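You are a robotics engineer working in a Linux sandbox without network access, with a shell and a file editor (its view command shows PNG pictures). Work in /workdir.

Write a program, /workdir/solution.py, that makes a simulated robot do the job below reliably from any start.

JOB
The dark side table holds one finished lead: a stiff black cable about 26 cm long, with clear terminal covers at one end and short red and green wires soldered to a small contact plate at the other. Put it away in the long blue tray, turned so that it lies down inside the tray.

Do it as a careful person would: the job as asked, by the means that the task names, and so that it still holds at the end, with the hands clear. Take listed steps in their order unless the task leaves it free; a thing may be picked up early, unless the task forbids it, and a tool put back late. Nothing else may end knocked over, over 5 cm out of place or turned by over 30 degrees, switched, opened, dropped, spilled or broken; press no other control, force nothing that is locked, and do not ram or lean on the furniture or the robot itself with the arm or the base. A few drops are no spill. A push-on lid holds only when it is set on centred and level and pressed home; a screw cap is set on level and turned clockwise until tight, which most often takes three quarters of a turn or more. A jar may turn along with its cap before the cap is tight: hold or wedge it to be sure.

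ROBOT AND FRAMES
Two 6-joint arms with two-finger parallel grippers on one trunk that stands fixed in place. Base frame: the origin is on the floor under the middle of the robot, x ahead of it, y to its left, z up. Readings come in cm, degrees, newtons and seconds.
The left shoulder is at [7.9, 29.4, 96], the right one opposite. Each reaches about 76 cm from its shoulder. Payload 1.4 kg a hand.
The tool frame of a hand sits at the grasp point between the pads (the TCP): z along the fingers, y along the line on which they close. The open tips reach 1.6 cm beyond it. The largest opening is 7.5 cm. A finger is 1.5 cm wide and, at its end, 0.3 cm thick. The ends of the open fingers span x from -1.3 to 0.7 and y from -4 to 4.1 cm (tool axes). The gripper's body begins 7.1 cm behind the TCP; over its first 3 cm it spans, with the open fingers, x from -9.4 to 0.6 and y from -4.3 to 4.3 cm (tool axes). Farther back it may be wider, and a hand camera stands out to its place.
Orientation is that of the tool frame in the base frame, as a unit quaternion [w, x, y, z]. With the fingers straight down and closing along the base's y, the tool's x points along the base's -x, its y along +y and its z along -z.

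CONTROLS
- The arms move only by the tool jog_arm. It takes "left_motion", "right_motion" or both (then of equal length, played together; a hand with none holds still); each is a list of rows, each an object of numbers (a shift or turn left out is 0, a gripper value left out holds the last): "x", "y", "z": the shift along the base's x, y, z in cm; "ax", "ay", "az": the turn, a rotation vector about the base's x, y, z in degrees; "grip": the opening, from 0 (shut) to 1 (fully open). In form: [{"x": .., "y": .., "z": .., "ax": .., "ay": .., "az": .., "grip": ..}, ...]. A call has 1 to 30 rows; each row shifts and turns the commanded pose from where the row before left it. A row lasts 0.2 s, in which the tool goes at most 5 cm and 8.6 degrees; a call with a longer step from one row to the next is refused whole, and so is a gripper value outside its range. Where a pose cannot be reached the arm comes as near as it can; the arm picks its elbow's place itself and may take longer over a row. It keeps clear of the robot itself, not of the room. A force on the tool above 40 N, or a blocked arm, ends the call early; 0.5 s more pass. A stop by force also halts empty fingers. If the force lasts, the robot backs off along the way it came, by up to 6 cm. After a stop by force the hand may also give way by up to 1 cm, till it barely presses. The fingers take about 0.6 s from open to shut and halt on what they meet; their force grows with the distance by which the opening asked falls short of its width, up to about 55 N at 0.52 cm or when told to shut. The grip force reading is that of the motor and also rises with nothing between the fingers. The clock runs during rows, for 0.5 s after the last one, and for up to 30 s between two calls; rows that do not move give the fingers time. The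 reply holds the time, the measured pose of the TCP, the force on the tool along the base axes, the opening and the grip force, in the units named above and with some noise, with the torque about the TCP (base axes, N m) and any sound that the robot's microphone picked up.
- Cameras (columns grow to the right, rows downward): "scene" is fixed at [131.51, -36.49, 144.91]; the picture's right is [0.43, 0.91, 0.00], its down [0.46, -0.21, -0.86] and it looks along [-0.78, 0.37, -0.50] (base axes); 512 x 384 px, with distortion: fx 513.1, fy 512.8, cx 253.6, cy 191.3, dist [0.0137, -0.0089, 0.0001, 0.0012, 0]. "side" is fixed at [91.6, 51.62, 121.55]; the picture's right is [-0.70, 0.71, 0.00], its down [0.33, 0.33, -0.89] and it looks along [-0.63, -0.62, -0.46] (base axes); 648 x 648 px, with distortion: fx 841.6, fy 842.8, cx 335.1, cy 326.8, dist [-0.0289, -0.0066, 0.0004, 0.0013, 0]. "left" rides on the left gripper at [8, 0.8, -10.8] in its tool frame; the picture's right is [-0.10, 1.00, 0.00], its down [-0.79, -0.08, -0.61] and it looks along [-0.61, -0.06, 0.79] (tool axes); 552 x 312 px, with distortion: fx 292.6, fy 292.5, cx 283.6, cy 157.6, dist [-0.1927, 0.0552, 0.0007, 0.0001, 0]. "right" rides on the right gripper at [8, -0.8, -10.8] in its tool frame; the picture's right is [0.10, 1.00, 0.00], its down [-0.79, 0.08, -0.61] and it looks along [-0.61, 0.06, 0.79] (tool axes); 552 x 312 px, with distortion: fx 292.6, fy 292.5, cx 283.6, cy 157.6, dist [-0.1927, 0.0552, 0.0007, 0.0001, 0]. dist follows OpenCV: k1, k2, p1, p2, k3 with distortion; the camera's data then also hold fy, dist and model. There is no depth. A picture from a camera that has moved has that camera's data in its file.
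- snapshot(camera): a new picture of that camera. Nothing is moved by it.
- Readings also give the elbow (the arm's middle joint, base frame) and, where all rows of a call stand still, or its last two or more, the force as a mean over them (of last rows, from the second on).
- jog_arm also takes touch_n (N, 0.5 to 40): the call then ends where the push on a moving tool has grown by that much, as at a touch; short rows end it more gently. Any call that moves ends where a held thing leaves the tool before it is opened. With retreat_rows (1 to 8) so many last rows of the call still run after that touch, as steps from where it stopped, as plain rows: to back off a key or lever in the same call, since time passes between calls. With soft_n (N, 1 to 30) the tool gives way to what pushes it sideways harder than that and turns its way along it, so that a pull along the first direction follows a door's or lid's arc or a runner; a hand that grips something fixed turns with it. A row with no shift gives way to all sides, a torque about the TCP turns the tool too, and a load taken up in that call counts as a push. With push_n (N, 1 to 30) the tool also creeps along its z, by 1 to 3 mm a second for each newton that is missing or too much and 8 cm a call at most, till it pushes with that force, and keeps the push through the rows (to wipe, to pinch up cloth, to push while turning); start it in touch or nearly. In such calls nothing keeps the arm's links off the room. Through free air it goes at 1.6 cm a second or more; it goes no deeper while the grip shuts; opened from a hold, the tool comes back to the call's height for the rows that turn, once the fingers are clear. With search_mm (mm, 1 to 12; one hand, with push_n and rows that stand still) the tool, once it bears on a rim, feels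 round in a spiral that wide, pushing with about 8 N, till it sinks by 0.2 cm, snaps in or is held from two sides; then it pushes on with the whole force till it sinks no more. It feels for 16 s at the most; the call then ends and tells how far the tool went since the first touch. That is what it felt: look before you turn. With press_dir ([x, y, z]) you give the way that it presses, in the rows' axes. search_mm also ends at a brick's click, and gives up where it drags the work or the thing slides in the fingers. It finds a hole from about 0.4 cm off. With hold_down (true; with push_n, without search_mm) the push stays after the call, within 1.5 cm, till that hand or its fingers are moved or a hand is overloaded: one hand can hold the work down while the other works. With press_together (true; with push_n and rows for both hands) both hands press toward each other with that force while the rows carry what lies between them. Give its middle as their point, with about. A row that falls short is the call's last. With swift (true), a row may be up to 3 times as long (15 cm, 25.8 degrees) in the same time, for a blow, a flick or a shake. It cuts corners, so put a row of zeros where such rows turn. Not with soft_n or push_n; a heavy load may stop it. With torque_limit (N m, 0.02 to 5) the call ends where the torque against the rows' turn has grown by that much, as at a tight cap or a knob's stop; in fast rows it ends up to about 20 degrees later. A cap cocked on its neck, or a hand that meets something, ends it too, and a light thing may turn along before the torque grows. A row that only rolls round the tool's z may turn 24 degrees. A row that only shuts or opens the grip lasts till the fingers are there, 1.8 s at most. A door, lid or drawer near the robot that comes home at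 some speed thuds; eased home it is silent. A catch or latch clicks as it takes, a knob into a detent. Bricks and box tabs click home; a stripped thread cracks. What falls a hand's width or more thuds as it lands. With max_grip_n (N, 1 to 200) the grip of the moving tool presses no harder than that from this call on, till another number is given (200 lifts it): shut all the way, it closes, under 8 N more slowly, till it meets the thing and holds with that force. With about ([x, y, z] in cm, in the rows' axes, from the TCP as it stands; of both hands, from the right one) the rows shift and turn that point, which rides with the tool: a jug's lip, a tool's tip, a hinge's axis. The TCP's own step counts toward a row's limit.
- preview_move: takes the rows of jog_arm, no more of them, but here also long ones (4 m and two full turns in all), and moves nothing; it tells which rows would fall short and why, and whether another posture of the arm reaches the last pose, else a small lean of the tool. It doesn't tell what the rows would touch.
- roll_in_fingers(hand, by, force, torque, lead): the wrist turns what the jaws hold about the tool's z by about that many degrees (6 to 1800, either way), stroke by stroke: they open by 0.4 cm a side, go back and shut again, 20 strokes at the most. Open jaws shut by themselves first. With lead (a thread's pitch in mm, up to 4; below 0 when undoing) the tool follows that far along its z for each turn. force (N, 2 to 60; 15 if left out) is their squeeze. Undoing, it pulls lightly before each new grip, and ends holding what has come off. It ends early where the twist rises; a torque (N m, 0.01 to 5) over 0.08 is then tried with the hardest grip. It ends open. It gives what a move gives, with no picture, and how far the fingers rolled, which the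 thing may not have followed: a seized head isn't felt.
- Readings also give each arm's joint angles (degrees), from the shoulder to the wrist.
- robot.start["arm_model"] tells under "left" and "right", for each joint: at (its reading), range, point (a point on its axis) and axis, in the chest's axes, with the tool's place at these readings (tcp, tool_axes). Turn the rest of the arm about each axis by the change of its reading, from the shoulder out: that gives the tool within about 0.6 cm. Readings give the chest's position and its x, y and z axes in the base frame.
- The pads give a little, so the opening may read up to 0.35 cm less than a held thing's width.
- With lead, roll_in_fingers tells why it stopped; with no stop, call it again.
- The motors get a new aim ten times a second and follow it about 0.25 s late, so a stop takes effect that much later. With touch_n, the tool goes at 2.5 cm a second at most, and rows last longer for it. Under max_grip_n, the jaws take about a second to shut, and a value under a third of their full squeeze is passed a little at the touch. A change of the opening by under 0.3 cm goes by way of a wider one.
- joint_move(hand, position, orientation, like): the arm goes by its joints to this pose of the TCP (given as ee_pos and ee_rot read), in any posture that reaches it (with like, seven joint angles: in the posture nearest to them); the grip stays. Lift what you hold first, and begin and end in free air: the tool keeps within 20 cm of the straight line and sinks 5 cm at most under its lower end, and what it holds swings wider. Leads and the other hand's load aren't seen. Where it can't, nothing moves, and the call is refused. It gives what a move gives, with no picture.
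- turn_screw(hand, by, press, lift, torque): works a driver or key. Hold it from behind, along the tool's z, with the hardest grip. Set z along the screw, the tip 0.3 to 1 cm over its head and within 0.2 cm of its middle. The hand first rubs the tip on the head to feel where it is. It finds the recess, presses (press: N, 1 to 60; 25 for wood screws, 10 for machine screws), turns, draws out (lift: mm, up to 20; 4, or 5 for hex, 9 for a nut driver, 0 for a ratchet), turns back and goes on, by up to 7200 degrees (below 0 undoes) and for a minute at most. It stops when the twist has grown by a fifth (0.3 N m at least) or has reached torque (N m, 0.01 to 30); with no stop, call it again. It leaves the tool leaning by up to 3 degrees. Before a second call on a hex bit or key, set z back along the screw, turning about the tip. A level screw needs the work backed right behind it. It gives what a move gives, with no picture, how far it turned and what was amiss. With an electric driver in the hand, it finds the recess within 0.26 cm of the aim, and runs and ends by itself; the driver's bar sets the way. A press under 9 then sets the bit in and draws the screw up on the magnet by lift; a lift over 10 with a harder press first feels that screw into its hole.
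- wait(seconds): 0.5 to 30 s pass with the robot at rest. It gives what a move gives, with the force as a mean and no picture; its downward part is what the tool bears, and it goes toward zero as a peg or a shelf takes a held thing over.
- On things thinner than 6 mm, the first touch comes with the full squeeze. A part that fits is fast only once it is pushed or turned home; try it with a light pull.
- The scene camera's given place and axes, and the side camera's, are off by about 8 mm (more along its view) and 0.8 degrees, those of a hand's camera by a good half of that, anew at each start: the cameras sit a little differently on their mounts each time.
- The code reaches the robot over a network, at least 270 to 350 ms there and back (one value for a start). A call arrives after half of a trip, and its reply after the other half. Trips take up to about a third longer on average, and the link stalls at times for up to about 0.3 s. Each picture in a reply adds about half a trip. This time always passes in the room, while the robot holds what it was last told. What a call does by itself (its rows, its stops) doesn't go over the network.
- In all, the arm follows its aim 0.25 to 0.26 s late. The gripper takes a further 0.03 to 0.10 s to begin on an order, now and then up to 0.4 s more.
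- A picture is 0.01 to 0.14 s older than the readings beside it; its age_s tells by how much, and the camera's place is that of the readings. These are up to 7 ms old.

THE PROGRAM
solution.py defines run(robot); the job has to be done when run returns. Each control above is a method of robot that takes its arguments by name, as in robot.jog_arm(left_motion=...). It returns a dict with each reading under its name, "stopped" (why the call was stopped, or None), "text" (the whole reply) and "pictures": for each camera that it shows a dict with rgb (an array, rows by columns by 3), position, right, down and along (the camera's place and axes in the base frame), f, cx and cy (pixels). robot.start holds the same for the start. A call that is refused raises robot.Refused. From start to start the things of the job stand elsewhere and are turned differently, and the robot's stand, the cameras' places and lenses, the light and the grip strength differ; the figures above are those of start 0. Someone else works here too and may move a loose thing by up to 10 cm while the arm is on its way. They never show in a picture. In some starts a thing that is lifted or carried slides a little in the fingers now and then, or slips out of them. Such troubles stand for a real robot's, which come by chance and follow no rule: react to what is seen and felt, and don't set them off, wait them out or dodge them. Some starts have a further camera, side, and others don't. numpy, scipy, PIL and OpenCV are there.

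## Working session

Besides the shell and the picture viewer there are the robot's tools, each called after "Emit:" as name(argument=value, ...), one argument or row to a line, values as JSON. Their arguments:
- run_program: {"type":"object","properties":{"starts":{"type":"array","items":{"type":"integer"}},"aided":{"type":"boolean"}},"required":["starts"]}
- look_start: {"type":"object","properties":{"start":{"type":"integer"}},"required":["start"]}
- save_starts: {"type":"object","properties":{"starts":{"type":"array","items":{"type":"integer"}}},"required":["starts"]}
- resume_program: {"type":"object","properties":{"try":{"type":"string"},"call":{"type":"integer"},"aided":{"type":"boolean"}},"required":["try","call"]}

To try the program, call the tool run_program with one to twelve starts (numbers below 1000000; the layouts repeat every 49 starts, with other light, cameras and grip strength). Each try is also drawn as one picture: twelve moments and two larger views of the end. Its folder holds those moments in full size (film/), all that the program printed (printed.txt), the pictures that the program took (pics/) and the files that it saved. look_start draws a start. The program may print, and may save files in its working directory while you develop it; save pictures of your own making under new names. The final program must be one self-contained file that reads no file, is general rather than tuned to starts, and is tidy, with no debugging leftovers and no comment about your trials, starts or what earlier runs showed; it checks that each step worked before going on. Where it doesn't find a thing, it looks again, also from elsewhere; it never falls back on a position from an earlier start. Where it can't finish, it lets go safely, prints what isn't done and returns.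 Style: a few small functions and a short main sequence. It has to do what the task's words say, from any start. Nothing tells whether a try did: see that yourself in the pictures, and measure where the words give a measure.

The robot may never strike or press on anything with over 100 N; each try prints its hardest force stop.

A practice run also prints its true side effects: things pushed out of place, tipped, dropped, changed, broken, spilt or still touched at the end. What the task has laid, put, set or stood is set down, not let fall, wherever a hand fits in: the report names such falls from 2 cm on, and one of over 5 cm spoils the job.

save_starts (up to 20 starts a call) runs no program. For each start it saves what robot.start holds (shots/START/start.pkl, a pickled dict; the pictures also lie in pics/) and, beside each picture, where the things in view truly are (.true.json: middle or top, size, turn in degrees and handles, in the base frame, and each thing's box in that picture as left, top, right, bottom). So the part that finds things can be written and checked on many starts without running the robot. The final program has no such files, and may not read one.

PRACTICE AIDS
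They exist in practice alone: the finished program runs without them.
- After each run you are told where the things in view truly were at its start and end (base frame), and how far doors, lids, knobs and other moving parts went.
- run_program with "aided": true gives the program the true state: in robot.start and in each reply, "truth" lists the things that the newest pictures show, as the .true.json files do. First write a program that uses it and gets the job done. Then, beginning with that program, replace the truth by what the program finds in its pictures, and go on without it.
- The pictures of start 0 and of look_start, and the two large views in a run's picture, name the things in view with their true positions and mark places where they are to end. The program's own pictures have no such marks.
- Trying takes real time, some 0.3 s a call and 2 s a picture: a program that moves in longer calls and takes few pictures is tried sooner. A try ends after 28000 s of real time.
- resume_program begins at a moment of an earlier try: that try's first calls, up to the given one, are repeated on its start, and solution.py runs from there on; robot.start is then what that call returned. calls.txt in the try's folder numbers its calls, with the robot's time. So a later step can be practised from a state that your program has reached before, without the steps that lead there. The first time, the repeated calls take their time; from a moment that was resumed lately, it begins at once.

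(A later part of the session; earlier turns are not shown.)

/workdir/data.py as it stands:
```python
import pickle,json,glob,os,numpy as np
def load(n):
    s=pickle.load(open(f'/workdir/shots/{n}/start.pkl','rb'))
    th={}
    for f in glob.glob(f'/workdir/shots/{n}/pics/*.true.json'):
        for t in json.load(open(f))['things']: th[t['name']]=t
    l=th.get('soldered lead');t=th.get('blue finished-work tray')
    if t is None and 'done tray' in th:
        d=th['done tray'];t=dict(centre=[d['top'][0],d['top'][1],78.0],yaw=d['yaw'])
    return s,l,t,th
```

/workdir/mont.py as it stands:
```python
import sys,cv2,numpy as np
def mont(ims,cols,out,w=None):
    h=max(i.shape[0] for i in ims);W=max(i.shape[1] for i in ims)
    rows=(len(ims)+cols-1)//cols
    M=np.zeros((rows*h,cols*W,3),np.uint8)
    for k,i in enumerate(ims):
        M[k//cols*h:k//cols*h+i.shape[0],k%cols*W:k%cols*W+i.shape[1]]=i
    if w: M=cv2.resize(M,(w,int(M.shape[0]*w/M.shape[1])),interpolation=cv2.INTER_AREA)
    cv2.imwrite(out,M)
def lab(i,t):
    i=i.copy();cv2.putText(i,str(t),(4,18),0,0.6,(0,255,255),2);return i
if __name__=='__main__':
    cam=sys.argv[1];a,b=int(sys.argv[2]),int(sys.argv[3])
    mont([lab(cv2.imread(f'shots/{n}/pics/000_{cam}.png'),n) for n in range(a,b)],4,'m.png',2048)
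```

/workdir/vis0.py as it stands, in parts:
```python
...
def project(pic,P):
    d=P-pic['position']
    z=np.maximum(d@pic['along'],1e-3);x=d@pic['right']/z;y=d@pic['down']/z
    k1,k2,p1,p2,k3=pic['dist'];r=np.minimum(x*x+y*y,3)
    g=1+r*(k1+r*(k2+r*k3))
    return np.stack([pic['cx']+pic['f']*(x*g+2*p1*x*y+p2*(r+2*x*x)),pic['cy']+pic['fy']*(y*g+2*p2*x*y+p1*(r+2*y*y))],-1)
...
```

```bash
cd /workdir; mkdir -p src; cat > src/a_vision.py <<'E'
"""Lay the finished lead down inside the long blue tray.

Lengths are in cm, angles in degrees. A thing's pose is [x, y, z, yaw, pitch, roll];
a hand's pose is [x, y, z, heading, lean, side], taken at the pinch between its fingertips.
"""
import cv2
import numpy as np
from scipy.spatial.transform import Rotation

RNG = np.random.default_rng(0)

TABLE_Z = 76.0
TRAY_LENGTH, TRAY_WIDTH, TRAY_HEIGHT, TRAY_FLOOR = 34.2, 11.25, 4.0, 0.4
CABLE_RADIUS = 0.3
# The lead's centre line about its middle, from the terminal covers to the contact plate.
LEAD_LINE = np.array([[-12.7, -1.45, 0.7], [-10.2, -1.0, 0.8], [-9, -0.93, 0.5], [-7, -0.56, 0.38],
                      [-5, -0.25, 0.22], [-3, -0.04, 0.1], [-1, 0.04, 0.02], [1, -0.05, 0],
                      [3, -0.23, 0.03], [5, -0.45, 0.15], [7.5, -0.67, 0.45], [8.2, -0.7, 0.7],
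                      [11, -0.92, 1.2], [12.7, -1.0, 1.1]])
LEAD_ROLLS = (0, -120)
CABLE_X = np.linspace(-9.3, 7.4, 22)
WIRE_X = np.array([-10.6, -10.0, 8.1, 8.7, 9.4, 10.1, 10.7])


# ---------------------------------------------------------------- seeing

def lead_points(x):
    return np.stack([np.interp(x, LEAD_LINE[:, 0], c) for c in LEAD_LINE.T], -1)


def rim_points():
    a, b = TRAY_LENGTH / 2, TRAY_WIDTH / 2
    half = [(x, -b) for x in np.linspace(1.8 - a, a - 1.8, 20)] + [(a, y) for y in np.linspace(1.8 - b, b - 1.8, 10)]
    points = np.c_[np.r_[half, -np.array(half)], np.full(60, TRAY_HEIGHT)]
    return points, np.repeat([[1, 0, 0], [0, 1, 0], [-1, 0, 0], [0, -1, 0]], [20, 10, 20, 10], 0)


def turn_of(pose):
    return Rotation.from_euler("ZYX", pose[..., 3:], degrees=True)


def placed(points, pose):
    """Points of a thing in the base frame, for one pose or many."""
    return points @ np.swapaxes(turn_of(pose).as_matrix(), -1, -2) + pose[..., None, :3]


def project(pic, points):
    """Pixel columns, rows and pixels per cm of points in the base frame."""
    axes = np.array([pic["right"], pic["down"], pic["along"]], np.float32)
    x, y, depth = np.moveaxis((points - pic["position"]).astype(np.float32) @ axes.T, -1, 0)
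    depth = np.maximum(depth, 0.1)
    x, y = x / depth, y / depth
    k1, k2, p1, p2, k3 = map(float, pic.get("dist", np.zeros(5)))
    r = np.minimum(x * x + y * y, 2.5)
    bend = 1 + r * (k1 + r * (k2 + r * k3))
    u = pic["cx"] + pic["f"] * (x * bend + 2 * p1 * x * y + p2 * (r + 2 * x * x))
    v = pic["cy"] + pic.get("fy", pic["f"]) * (y * bend + 2 * p2 * x * y + p1 * (r + 2 * y * y))
    return u, v, pic["f"] / depth


def rays(pic, pixels):
    lens = np.array([[pic["f"], 0, pic["cx"]], [0, pic.get("fy", pic["f"]), pic["cy"]], [0, 0, 1]])
    flat = cv2.undistortPoints(pixels[:, None].astype(float), lens, pic.get("dist"))[:, 0]
    return flat @ [pic["right"], pic["down"]] + pic["along"]


def across(pic, layer, poses, points, tangents, offsets):
    """Values of a picture layer at offsets (cm, px) across a thing's outline; NaN outside the picture."""
    both = project(pic, placed(np.r_[points, points + 0.3 * tangents], poses))
    (u, u2), (v, v2), (scale, _) = (np.split(c, 2, -1) for c in both)
    length = np.hypot(u2 - u, v2 - v) + 1e-6
    nu, nv = (v - v2) / length, (u2 - u) / length
    return [cv2.remap(layer, u + (cm * scale + px) * nu, v + (cm * scale + px) * nv, cv2.INTER_LINEAR,
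                      borderValue=np.nan) for cm, px in offsets]


def evolve(score, poses, jitter, rounds=25, keep=40, brood=300):
    """Improve a set of poses by differential evolution; gives the best ones, best first."""
    values = score(poses)
    for n in range(rounds + 1):
        best = np.argsort(-values)[:keep]
        poses, values = poses[best], values[best]
        if n < rounds:
            a, b, c = poses[RNG.integers(len(poses), size=(3, brood))]
            young = a + 0.6 * (b - c) + RNG.normal(size=a.shape) * jitter * 0.87 ** n
            poses, values = np.r_[poses, young], np.r_[values, score(young)]
    return poses


def find_tray(pic, guess, spread, tilt):
    """Fit the tray's rim about a guess. Gives its pose and the share of the rim that shows."""
    red, _, blue = cv2.split(cv2.GaussianBlur(pic["rgb"].astype(np.float32), (0, 0), 0.7))
    layer = np.clip(np.minimum(blue, 3 * (blue - red)), 0, None)
    layer /= max(np.percentile(layer, 99.5), 100)
    doubt = np.array([spread[0], spread[0], 1.2, spread[1], tilt, tilt])
    rim = rim_points()

    def edge(poses, cm):
        inner, outer = across(pic, layer, poses, *rim, [(-cm, -1.2), (cm, 1.2)])
        return np.clip(np.nan_to_num(inner - outer), -0.1, 0.7)

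    def score(cm):
        return lambda poses: edge(poses, cm).mean(1) - 0.002 * (((poses - guess) / doubt) ** 2).sum(1)

    poses = guess + RNG.normal(size=(20000, 6)) * doubt * RNG.choice([0.15, 0.8], (20000, 1))
    poses = evolve(score(0.5), poses, [0.6, 0.6, 0.5, 2, tilt / 2, tilt / 2], rounds=10, keep=80, brood=800)
    pose = evolve(score(0.0), poses, [0.4, 0.4, 0.3, 1, tilt / 3, tilt / 3], rounds=30)[0]
    return pose, (edge(pose[None], 0.0) > 0.15).mean()


def lead_layers(pic):
    """How dark each pixel is, and how much it has of the wires' red or green."""
    r, g, b = cv2.split(cv2.GaussianBlur(pic["rgb"].astype(np.float32), (0, 0), 0.6))
    grey = (r + g + b) / 3
    colour = np.maximum(r - 2 * g + np.minimum(g, b), np.minimum(g - r, 2.5 * (g - b)))
    return -np.log(grey + 10), np.clip(colour, 0, None) / (cv2.GaussianBlur(grey, (0, 0), 4) + 30)


def ridge(pic, layer, poses, x):
    """How far a layer stands out from both sides at places x along the lead."""
    points = lead_points(x)
    left, a, b, c, right = across(pic, layer, poses, points, lead_points(x + 1) - points,
                                  [(-0.6, -1.5), (-0.18, 0), (0, 0), (0.18, 0), (0.6, 1.5)])
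    return np.nan_to_num(np.maximum(np.maximum(a, b), c) - np.maximum(left, right))


def lead_evidence(pic, layers, poses):
    """The shares of the black cable and of the coloured wires that show at these poses."""
    cable = np.tanh(ridge(pic, layers[0], poses, CABLE_X) / 0.35)
    colour = np.tanh(ridge(pic, layers[1], poses, np.r_[CABLE_X[[0, -2, -1]], WIRE_X]) / 0.25)
    wires = colour[:, 3:].clip(0).mean(1) - 0.3 * colour[:, :3].clip(0).mean(1)
    return cable.clip(-0.2).mean(1), wires


def lead_seeds(pic, colour, z):
    """Poses at height z that have one of their wire ends on a coloured spot of the picture."""
    spots = cv2.morphologyEx(colour, cv2.MORPH_TOPHAT, np.ones((15, 15)))
    spots = cv2.GaussianBlur(spots, (0, 0), 1)
    v, u = np.nonzero((spots == cv2.dilate(spots, np.ones((9, 9)))) & (spots > 0.08))
    if not len(u):
        return np.zeros((0, 6))
    way = rays(pic, np.c_[u, v][np.argsort(-spots[v, u])])
    ends = pic["position"] + way * (z + 0.9 - pic["position"][2]) / np.minimum(way[:, 2:], -1e-3)
    ends = ends[np.hypot(ends[:, 0] - 48, ends[:, 1]) < 45][:25]
    turns = np.array([[0, 0, 0, yaw, 0, roll] for yaw in np.arange(0, 360, 2.0) for roll in LEAD_ROLLS])
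    seeds = [turns + np.c_[end - offset, np.zeros((len(turns), 3))]
             for offset in np.swapaxes(placed(lead_points([-10.2, 9.4]), turns), 0, 1) for end in ends[:20]]
    return np.reshape(seeds, (-1, 6))


def find_lead(pic, table):
    layers = lead_layers(pic)
    z = table + CABLE_RADIUS

    def score(poses):
        cable, wires = lead_evidence(pic, layers, poses)
        odd = ((poses[:, 2] - z) / 1.0) ** 2 + (poses[:, 4] / 2) ** 2
        odd += np.min([((poses[:, 5] - roll) / 25) ** 2 for roll in LEAD_ROLLS], 0)
        return cable + 0.7 * wires - 0.02 * odd

    seeds = lead_seeds(pic, layers[1], z)
    if not len(seeds):
        return None, 0, 0
    pose = evolve(score, seeds, [0.5, 0.5, 0.2, 2, 0.5, 8], rounds=30)[0]
    cable, wires = lead_evidence(pic, layers, pose[None])
    return pose, cable[0], wires[0]
E
cat > t1.py <<'E'
import sys,time
exec(open('src/a_vision.py').read())
from data import *
np.set_printoptions(precision=1,suppress=True,linewidth=170)
out={}
for n in range(int(sys.argv[1]),int(sys.argv[2])):
    s,l,t,_=load(n)
    for c,p in s['pictures'].items():
        t0=time.time()
        T,q=find_tray(p,np.array([55,-8,76,45,0,0.]),(14,60),3 if c in('left','right') else .8)
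        t1=time.time()
        L,a,b=find_lead(p,76)
        eT=T-[*t['centre'][:2],76,t['yaw'],0,0];eT[3]=(eT[3]+90)%180-90
        eL=np.full(6,99.)
        if L is not None:
            eL=L-[*l['centre'][:2],76.3,l['yaw']+5,0,0];eL[3]=(eL[3]+180)%360-180
        out[n,c]=(eT,q,eL,a,b,t1-t0,time.time()-t1)
pickle.dump(out,open(f'o{sys.argv[1]}.pkl','wb'))
E
cat > t1s.py <<'E'
import pickle,numpy as np
np.set_printoptions(precision=1,suppress=True,linewidth=170)
o={**pickle.load(open('o0.pkl','rb')),**pickle.load(open('o30.pkl','rb'))}
for c in('scene','side','left','right'):
    R=[(k[0],*v) for k,v in o.items() if k[1]==c]
    gT=[r for r in R if np.hypot(*r[1][:2])<6 and abs(r[1][3])<10];gL=[r for r in R if np.hypot(*r[3][:2])<7 and abs(r[3][3])<15]
    print(c,'time',np.mean([r[6:] for r in R],0))
    print(' tray ok',len(gT),'sd',np.std([r[1] for r in gT],0),'share',np.round(np.sort([r[2] for r in gT])[:8]*100),'bad',[(r[0],round(float(r[2]),2)) for r in R if r[0] not in [g[0] for g in gT]])
    print(' lead ok',len(gL),'sd',np.std([r[3] for r in gL],0),'low',[(r[0],int(r[4]*100),int(r[5]*100)) for r in sorted(gL,key=lambda r:r[4]+.7*r[5])[:8]])
    print('   bad',[(r[0],int(r[4]*100),int(r[5]*100)) for r in R if r[0] not in [g[0] for g in gL]])
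E
export OMP_NUM_THREADS=1; (python3 t1.py 0 30 & python3 t1.py 30 60; wait); python3 t1s.py
```

```text
scene time [0.8 0.4]
 tray ok 60 sd [1.  0.8 1.  0.6 0.6 0.6] share [80. 85. 88. 88. 88. 92. 95. 97.] bad []
 lead ok 60 sd [1.5 1.3 0.3 1.2 1.3 7. ] low [(13, 74, 76), (26, 74, 80), (43, 74, 82), (30, 83, 74), (42, 81, 78), (16, 84, 75), (3, 87, 73), (46, 85, 80)]
   bad []
side time [0.8 0.4]
 tray ok 59 sd [0.7 0.6 0.6 0.4 0.3 0.3] share [85. 90. 93. 93. 95. 97. 98. 98.] bad [(59, 0.88)]
 lead ok 57 sd [1.3 1.3 0.3 1.9 1.1 9.7] low [(24, 61, 77), (40, 83, 74), (48, 74, 94), (28, 82, 90), (44, 97, 70), (5, 93, 81), (2, 96, 78), (30, 96, 79)]
   bad [(9, 91, 93), (25, 76, 35), (27, 96, 90)]
left time [0.8 0.3]
 tray ok 48 sd [1.4 1.7 1.7 2.4 1.5 2.2] share [48. 48. 50. 50. 52. 55. 55. 57.] bad [(14, 0.63), (16, 0.53), (17, 0.53), (19, 0.6), (26, 0.3), (27, 0.78), (30, 0.6), (31, 0.68), (36, 0.5), (39, 0.67), (45, 0.57), (49, 0.6)]
 lead ok 56 sd [ 1.2  1.4  0.6  2.6  0.8 10.2] low [(8, 79, 27), (17, 58, 63), (10, 87, 27), (43, 86, 29), (16, 90, 35), (49, 70, 67), (21, 79, 55), (35, 70, 70)]
   bad [(3, 53, 20), (39, 99, 48), (45, 87, 16), (53, 58, 30)]
right time [0.8 0.4]
 tray ok 58 sd [1.2 1.2 1.2 2.6 2.6 2. ] share [50. 55. 58. 62. 62. 62. 63. 63.] bad [(0, 0.85), (19, 0.75)]
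 lead ok 35 sd [1.6 1.7 0.6 3.2 1.  6.7] low [(3, 53, 45), (51, 94, 27), (20, 70, 66), (32, 76, 66), (29, 82, 70), (26, 97, 52), (55, 87, 68), (37, 88, 70)]
   bad [(0, 99, 4), (2, 89, 11), (5, 92, 4), (8, 90, 12), (9, 96, 15), (10, 83, 69), (12, 96, 15), (16, 99, 20), (21, 93, 6), (23, 77, 52), (31, 95, 19), (34, 98, 6), (35, 94, 39), (41, 98, 15), (43, 88, 23), (44, 72, 12), (45, 96, 27), (48, 96, 17), (49, 97, 3), (52, 98, 2), (53, 98, 24), (54, 98, 28), (57, 88, 48), (58, 97, 14), (59, 92, 15)]
```

```bash
cd /workdir; cat > draw.py <<'E'
import cv2,numpy as np
from mont import *
def draw(g,pic,T=None,L=None,tag=''):
    im=np.ascontiguousarray(pic['rgb'][...,::-1]).copy()
    def dots(P,col):
        u,v,_=g['project'](pic,P)
        for a,b in zip(u,v):
            if abs(a)<5000 and abs(b)<5000: cv2.circle(im,(int(round(a)),int(round(b))),1,col,-1)
    if T is not None: dots(g['placed'](g['rim_points']()[0] if 'rim_points' in g else g['RIM'],T),(0,255,255))
    if L is not None:
        dots(g['placed'](g['lead_points'](g['CABLE_X'][::2]),L),(0,255,0));dots(g['placed'](g['lead_points'](g['WIRE_X'][[0,2,6]]),L),(255,0,255))
    return lab(im,tag)
E
cat > t2.py <<'E'
exec(open('src/a_vision.py').read())
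from data import *
from draw import *
np.set_printoptions(precision=1,suppress=True,linewidth=170)
o={**pickle.load(open('o0.pkl','rb')),**pickle.load(open('o30.pkl','rb'))}
ims=[]
for n,c in [(59,'side'),(9,'side'),(27,'side'),(14,'left'),(27,'left'),(31,'left'),(39,'left'),(0,'right'),(19,'right'),(10,'right'),(23,'right'),(49,'left')]:
    s,l,t,_=load(n);v=o[n,c];print(n,c,v[0],v[2])
    im=draw(globals(),s['pictures'][c],v[0]+[*t['centre'][:2],76,t['yaw'],0,0],v[2]+[*l['centre'][:2],76.3,l['yaw']+5,0,0],f'{n}{c}')
    ims.append(im if c!='side' else cv2.resize(im[250:616],(552,312)))
mont(ims,3,'m.png')
E
python3 t2.py
```

```text
59 side [ 7.4 10.9 -4.7 -1.2 -3.7 -0.4] [ 0.7 -1.2  0.   1.5 -0.8 -8.2]
9 side [-0.   0.1 -0.7  0.2  0.2  0.1] [  -2.5    1.2    0.4 -176.7   -0.6 -143.8]
27 side [-1.  -1.  -0.4  0.2  0.1 -0. ] [  -2.6    1.     0.3 -176.5   -0.4 -130.1]
14 left [ 1.5 -8.1 -1.9  6.1 -5.4 -7.2] [  0.3  -1.5  -0.   -2.2  -0.1 -12.9]
27 left [ -5.7 -11.6   0.9  85.3 -16.5   4.2] [ 0.2 -0.2 -0.   2.9 -0.3 -5.1]
31 left [  7.    6.5   0.6 -73.2  19.2  -7.7] [ 1.  -1.1 -0.7 -2.6 -1.  -2.9]
39 left [ 9.1 -6.5 -3.2  5.   1.4 -3.2] [  -0.8   -4.3   -0.2 -163.4    1.4 -137.6]
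0 right [  6.   -1.2  -1.8  -4.7   0.6 -10.9] [-12.4 -39.   -0.1  -6.1   0.   -6. ]
19 right [  6.3   0.2  -1.2  -3.9  -1.3 -11.2] [  1.1   3.9   1.2  -1.2  -2.5 -10.4]
10 right [ 1.3 -0.3 -0.1 -1.4  0.3 -2.7] [   2.8    0.    -0.  -178.9    0.3 -149.2]
23 right [ 0.   0.7  1.1 -1.9 -1.9 -1.1] [   4.     3.4   -0.4 -175.9    0.8 -150.2]
49 left [-4.7 -7.3 -1.9 -2.1 -1.5 -1. ] [ 1.1  0.6 -0.3 -4.8 -0.1 -4.3]
```

View /workdir/m.png

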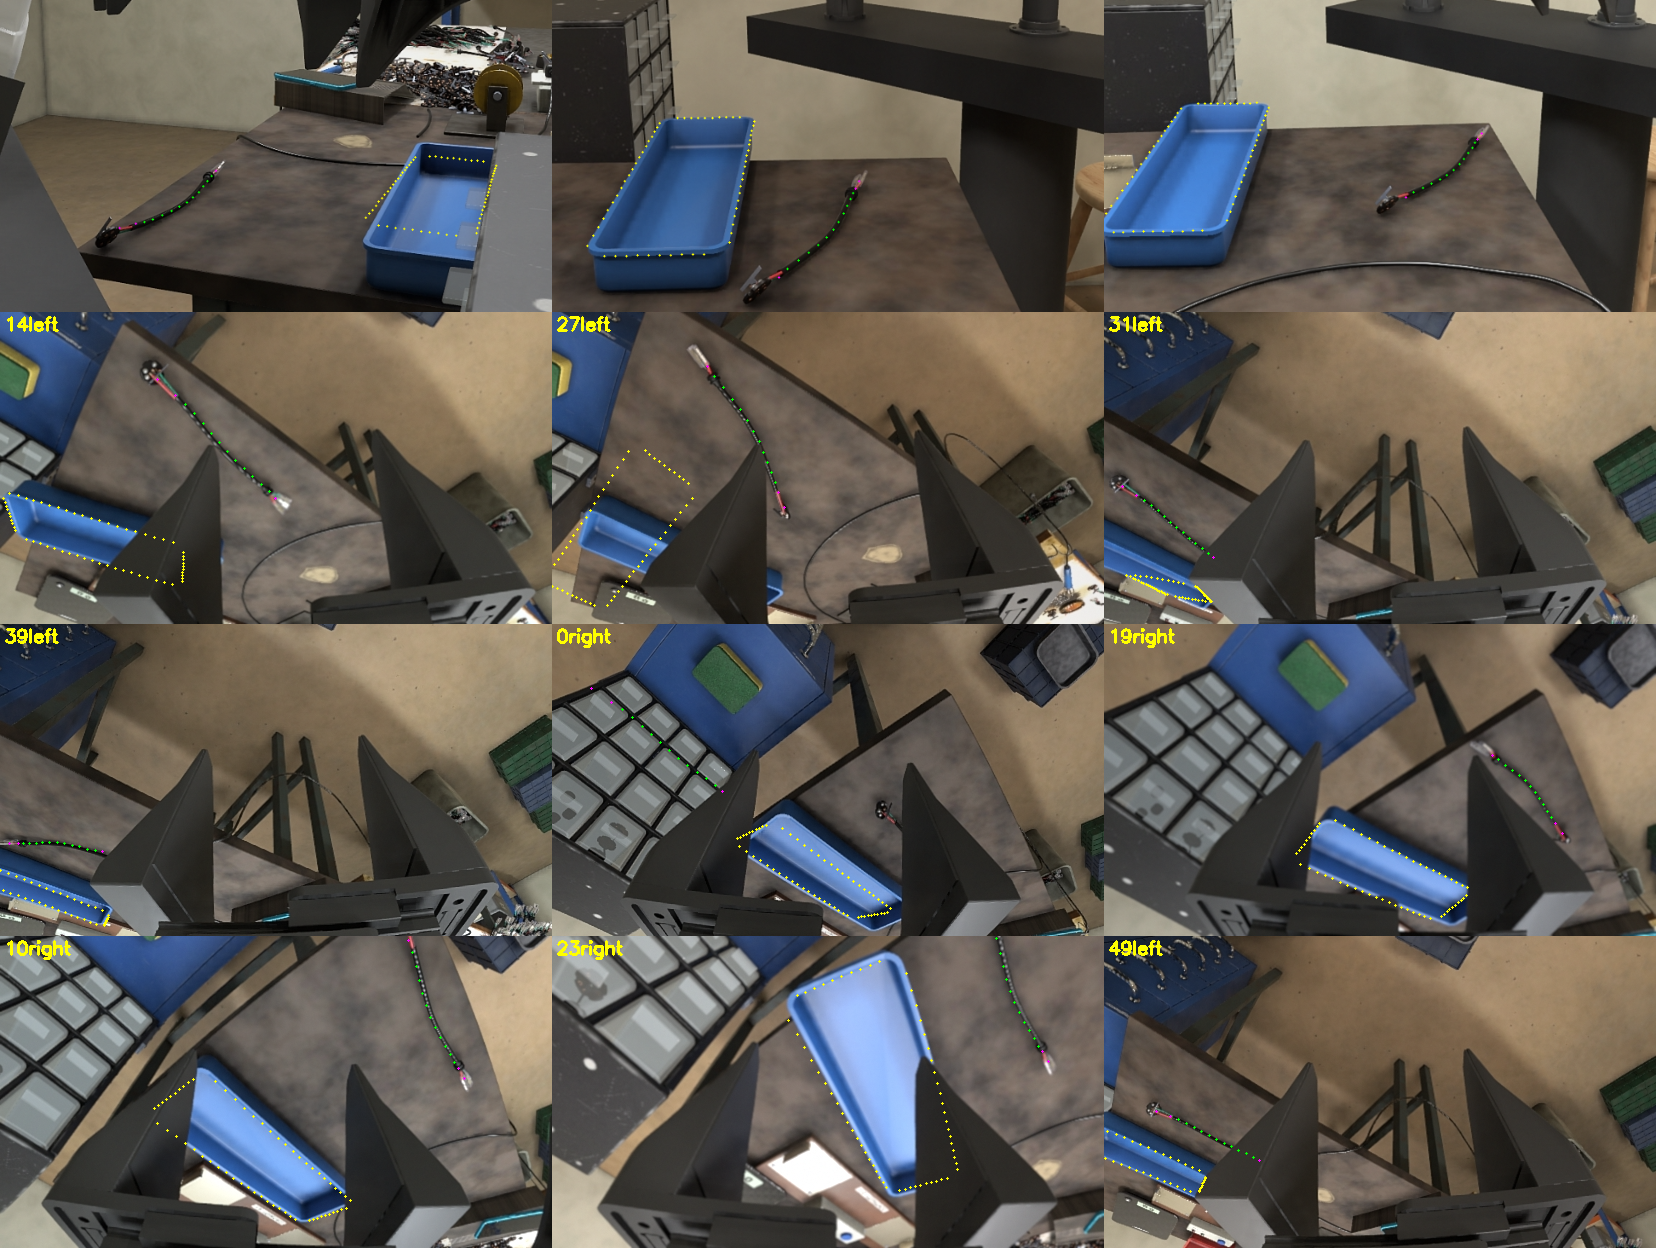

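```bash
cd /workdir; python3 - <<'E'
s=open('src/a_vision.py').read()
s=s[:s.index('def find_tray')]+'''def colours(pic, blur):
    """Red, green and blue layers, NaN where the hand's own fingers are."""
    rgb = cv2.GaussianBlur(pic["rgb"].astype(np.float32), (0, 0), blur)
    return cv2.split(rgb + pic.get("hidden", np.float32(0)))


def finger_shade(pic, pose, opening):
    """A layer that is NaN on and next to the fingers in their own camera's picture."""
    mask = np.zeros(pic["rgb"].shape[:2], np.uint8)
    for part in (FINGER + [0, opening / 2, 0], FINGER * [1, -1, 1] - [0, opening / 2, 0], PALM):
        u, v, _ = project(pic, pose[:3] + (part - PINCH) @ tool_axes(pose).T)
        cv2.fillConvexPoly(mask, cv2.convexHull(np.c_[u, v].astype(np.int32)), 1)
    return np.where(cv2.dilate(mask, np.ones((17, 17)))[..., None], np.nan, 0).astype(np.float32)


def find_tray(pic, guess, doubt):
    """Fit the tray's rim about a guess. Gives its pose and the share of the rim that shows."""
    red, _, blue = colours(pic, 0.7)
    layer = np.clip(np.minimum(blue, 3 * (blue - red)), 0, None)
    layer /= max(np.nanpercentile(layer, 99.5), 100)
    rim = rim_points()

    def edge(poses, cm):
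        inner, outer = across(pic, layer, poses, *rim, [(-cm, -1.2), (cm, 1.2)])
        return np.nan_to_num(np.clip(inner - outer, 0, 0.6) - 0.3 * (outer > 0.7) - 0.3 * (inner < 0.2))

    def score(cm):
        return lambda poses: edge(poses, cm).mean(1) - 0.003 * (((poses - guess) / doubt) ** 2).sum(1)

    poses = guess + RNG.normal(size=(20000, 6)) * doubt * RNG.choice([0.3, 1], (20000, 1))
    jitter = np.minimum(doubt / 2, [0.6, 0.6, 0.5, 2, 1.5, 1.5])
    poses = evolve(score(0.4), poses, jitter, rounds=8, keep=100, brood=800)
    pose = evolve(score(0.0), poses, jitter, rounds=30)[0]
    return pose, (edge(pose[None], 0.0) > 0.15).mean()


def lead_layers(pic):
    """How dark each pixel is, and how much it has of the wires' red or green."""
    r, g, b = colours(pic, 0.6)
    colour = np.maximum(r - 2 * g + np.minimum(g, b), np.minimum(g - r, 2.5 * (g - b)))
    light = cv2.GaussianBlur(pic["rgb"].mean(2, np.float32), (0, 0), 4)
    return -np.log((r + g + b) / 3 + 10), np.clip(colour, 0, None) / (light + 30)


def ridge(pic, layer, poses, x, half_width=CABLE_RADIUS):
    """How far a layer stands out from both sides at places x along the lead."""
    points = lead_points(x)
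    offsets = [(-half_width - 0.3, -1.5), (half_width + 0.3, 1.5)] + [(k * half_width, 0) for k in (-0.6, 0, 0.6)]
    left, right, *middle = across(pic, layer, poses, points, lead_points(x + 1) - points, offsets)
    return np.nan_to_num(np.max(middle, 0) - np.maximum(left, right))


def lead_evidence(pic, layers, poses):
    """How much shows at these poses of the black cable, the coloured wires, and the covers and plate."""
    dark, colour = layers
    cable = np.tanh(ridge(pic, dark, poses, CABLE_X) / 0.35).clip(-0.2).mean(1)
    tint = np.tanh(ridge(pic, colour, poses, np.r_[CABLE_X[[0, -2, -1]], WIRE_X]) / 0.25).clip(0)
    ends = np.c_[ridge(pic, -dark, poses, -END_X, 1.1), ridge(pic, dark, poses, END_X, 1.3)]
    return cable, tint[:, 3:].mean(1) - 0.3 * tint[:, :3].mean(1), np.tanh(ends / 0.5).mean(1)


def lead_seeds(pic, colour, z, roll):
    """Poses at height z that have one of their wire ends on a coloured spot of the picture."""
    spots = cv2.morphologyEx(np.nan_to_num(colour), cv2.MORPH_TOPHAT, np.ones((15, 15)))
    spots = cv2.GaussianBlur(spots, (0, 0), 1)
    v, u = np.nonzero(spots == cv2.dilate(spots, np.ones((9, 9))))
    way = rays(pic, np.c_[u, v][np.argsort(-spots[v, u])])
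    ends = pic["position"] + way * (z + 0.9 - pic["position"][2]) / np.minimum(way[:, 2:], -1e-3)
    ends = ends[np.hypot(ends[:, 0] - 48, ends[:, 1]) < 45][:25]
    turns = np.array([[0, 0, 0, yaw, 0, roll] for yaw in np.arange(0, 360, 2.0)])
    offsets = placed(lead_points([-10.2, 9.4]), turns).swapaxes(0, 1)
    return np.reshape([np.c_[end - offset, turns[:, 3:]] for offset in offsets for end in ends], (-1, 6))


def find_lead(pic, table):
    layers = lead_layers(pic)
    z = table + CABLE_RADIUS

    def score(poses):
        cable, wires, ends = lead_evidence(pic, layers, poses)
        odd = ((poses[:, 2] - z) / 1.0) ** 2 + (poses[:, 4] / 2) ** 2
        odd += np.min([((poses[:, 5] - roll) / 25) ** 2 for roll in LEAD_ROLLS], 0)
        return cable + 0.8 * wires + 0.3 * ends - 0.02 * odd

    poses = np.array([evolve(score, lead_seeds(pic, layers[1], z, roll), [0.5, 0.5, 0.2, 2, 0.5, 8])[0] for roll in LEAD_ROLLS])
    pose = poses[np.argmax(score(poses))]
    cable, wires, ends = lead_evidence(pic, layers, pose[None])
    return pose, cable[0], wires[0]


def tool_axes(pose):
    angles = pose[..., [3, 5, 4]] * [1, 1, -1] + [0, 0, 180]
    return Rotation.from_euler("ZXY", angles, degrees=True).as_matrix()


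def hand_pose(reading, hand):
    w, x, y, z = reading[hand + "_ee_rot"]
    turn = Rotation.from_quat([x, y, z, w])
    heading, side, tip = (turn * Rotation.from_euler("y", 180, degrees=True)).as_euler("ZXY", degrees=True)
    return np.r_[reading[hand + "_ee_pos"] + turn.apply(PINCH), heading, -tip, side]
'''
s=s.replace('''WIRE_X = np.array([-10.6, -10.0, 8.1, 8.7, 9.4, 10.1, 10.7])
''','''WIRE_X = np.array([-10.6, -10.0, 8.1, 8.7, 9.4, 10.1, 10.7])
END_X = np.array([11.4, 12.0])

# The hand, in tool axes.
PINCH = np.array([0.2, 0, 1.3])
FINGER = np.array([[0.7, 0, 1.6], [0.7, 0.3, 1.6], [-1.3, 0, 1.6], [-9.4, 0, -7.1], [0.6, 2.6, -6.2], [0.6, 2.6, -9]])
PALM = np.array([[0.6, y, z] for y in (-4.3, 4.3) for z in (-6.8, -9.5)])
''')
open('src/a_vision.py','w').write(s)
E
cat > t3.py <<'E'
exec(open('src/a_vision.py').read())
from data import *
from draw import *
ims=[]
for n,c in [(0,'right'),(1,'left'),(7,'right'),(3,'left'),(8,'left'),(10,'right')]:
    s,l,t,_=load(n);p=s['pictures'][c];h=finger_shade(p,hand_pose(s,c),s[c+'_opening'])
    im=p['rgb'][...,::-1].copy();im[np.isnan(h[...,0]),2]=160;ims.append(im)
mont(ims,3,'m.png')
E
python3 t3.py
cat > t1.py <<'E'
import sys,time
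exec(open('src/a_vision.py').read())
from data import *
out={}
for n in range(int(sys.argv[1]),int(sys.argv[2])):
    s,l,t,_=load(n)
    for c in ('scene','side','left','right'):
        p=s['pictures'][c];t0=time.time()
        if c in('left','right'):
            p['hidden']=finger_shade(p,hand_pose(s,c),s[c+'_opening'])
            T,q=find_tray(p,np.r_[G[:2],76,G[3],0,0],np.array([2.5,2.5,1.5,3,3,3]))
        else:
            T,q=find_tray(p,np.array([55,-8,76,45,0,0.]),np.array([12,12,1.2,50,.8,.8]))
        if c=='scene':G=T
        t1=time.time()
        L,a,b=find_lead(p,76)
        eT=T-[*t['centre'][:2],76,t['yaw'],0,0];eT[3]=(eT[3]+90)%180-90
        eL=L-[*l['centre'][:2],76.3,l['yaw']+5,0,0];eL[3]=(eL[3]+180)%360-180
        out[n,c]=(eT,q,eL,a,b,t1-t0,time.time()-t1)
pickle.dump(out,open(f'o{sys.argv[1]}.pkl','wb'))
E
export OMP_NUM_THREADS=1; (python3 t1.py 0 30 & python3 t1.py 30 60; wait); python3 t1s.py
```

```text
scene time [0.8 1.2]
 tray ok 60 sd [1.  0.8 0.9 0.5 0.4 0.4] share [80. 85. 88. 88. 88. 92. 95. 97.] bad []
 lead ok 60 sd [1.5 1.2 0.3 1.5 1.4 9. ] low [(13, 73, 76), (26, 74, 79), (30, 81, 72), (43, 74, 81), (16, 83, 70), (42, 81, 76), (3, 87, 73), (27, 94, 65)]
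   bad []
side time [0.8 1.2]
 tray ok 59 sd [0.7 0.5 0.6 0.4 0.3 0.2] share [85. 90. 90. 93. 95. 97. 97. 98.] bad [(59, 0.83)]
 lead ok 59 sd [ 1.3  1.4  0.4  2.   1.4 12.1] low [(24, 60, 76), (40, 83, 73), (48, 74, 94), (28, 81, 86), (44, 97, 69), (30, 96, 75), (5, 93, 80), (8, 87, 89)]
   bad [(25, 78, 27)]
left time [0.8 1.1]
 tray ok 60 sd [1.2 1.5 1.5 1.8 1.3 1.8] share [ 0. 28. 28. 28. 30. 30. 32. 32.] bad []
 lead ok 50 sd [1.3 1.3 0.5 2.6 0.7 8.8] low [(25, 32, 65), (44, 49, 61), (43, 75, 26), (6, 48, 67), (8, 79, 27), (0, 43, 82), (17, 58, 63), (51, 39, 95)]
   bad [(3, 81, 3), (12, 97, 0), (16, 71, 0), (21, 94, 0), (27, 85, 0), (39, 99, 46), (45, 86, 1), (50, 89, 46), (52, 82, 1), (53, 62, 23)]
right time [0.8 1.2]
 tray ok 60 sd [1.3 1.5 1.3 2.5 2.1 2.3] share [33. 35. 37. 37. 37. 40. 40. 42.] bad []
 lead ok 33 sd [1.4 1.5 0.7 3.2 1.3 9.1] low [(14, 43, 70), (20, 54, 66), (57, 82, 26), (51, 83, 25), (28, 79, 40), (32, 63, 63), (11, 66, 62), (7, 92, 26)]
   bad [(0, 92, 7), (2, 94, 10), (3, 89, 1), (4, 98, 0), (5, 85, 7), (8, 93, 2), (9, 90, 1), (12, 85, 16), (16, 96, 2), (21, 87, 8), (23, 77, 56), (26, 92, 10), (31, 83, 7), (33, 94, 7), (34, 98, 1), (41, 98, 4), (43, 97, 1), (44, 90, 1), (45, 87, 7), (48, 95, 1), (49, 97, 2), (50, 90, 5), (52, 98, 1), (53, 89, 1), (54, 95, -1), (58, 88, 0), (59, 75, 46)]
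```

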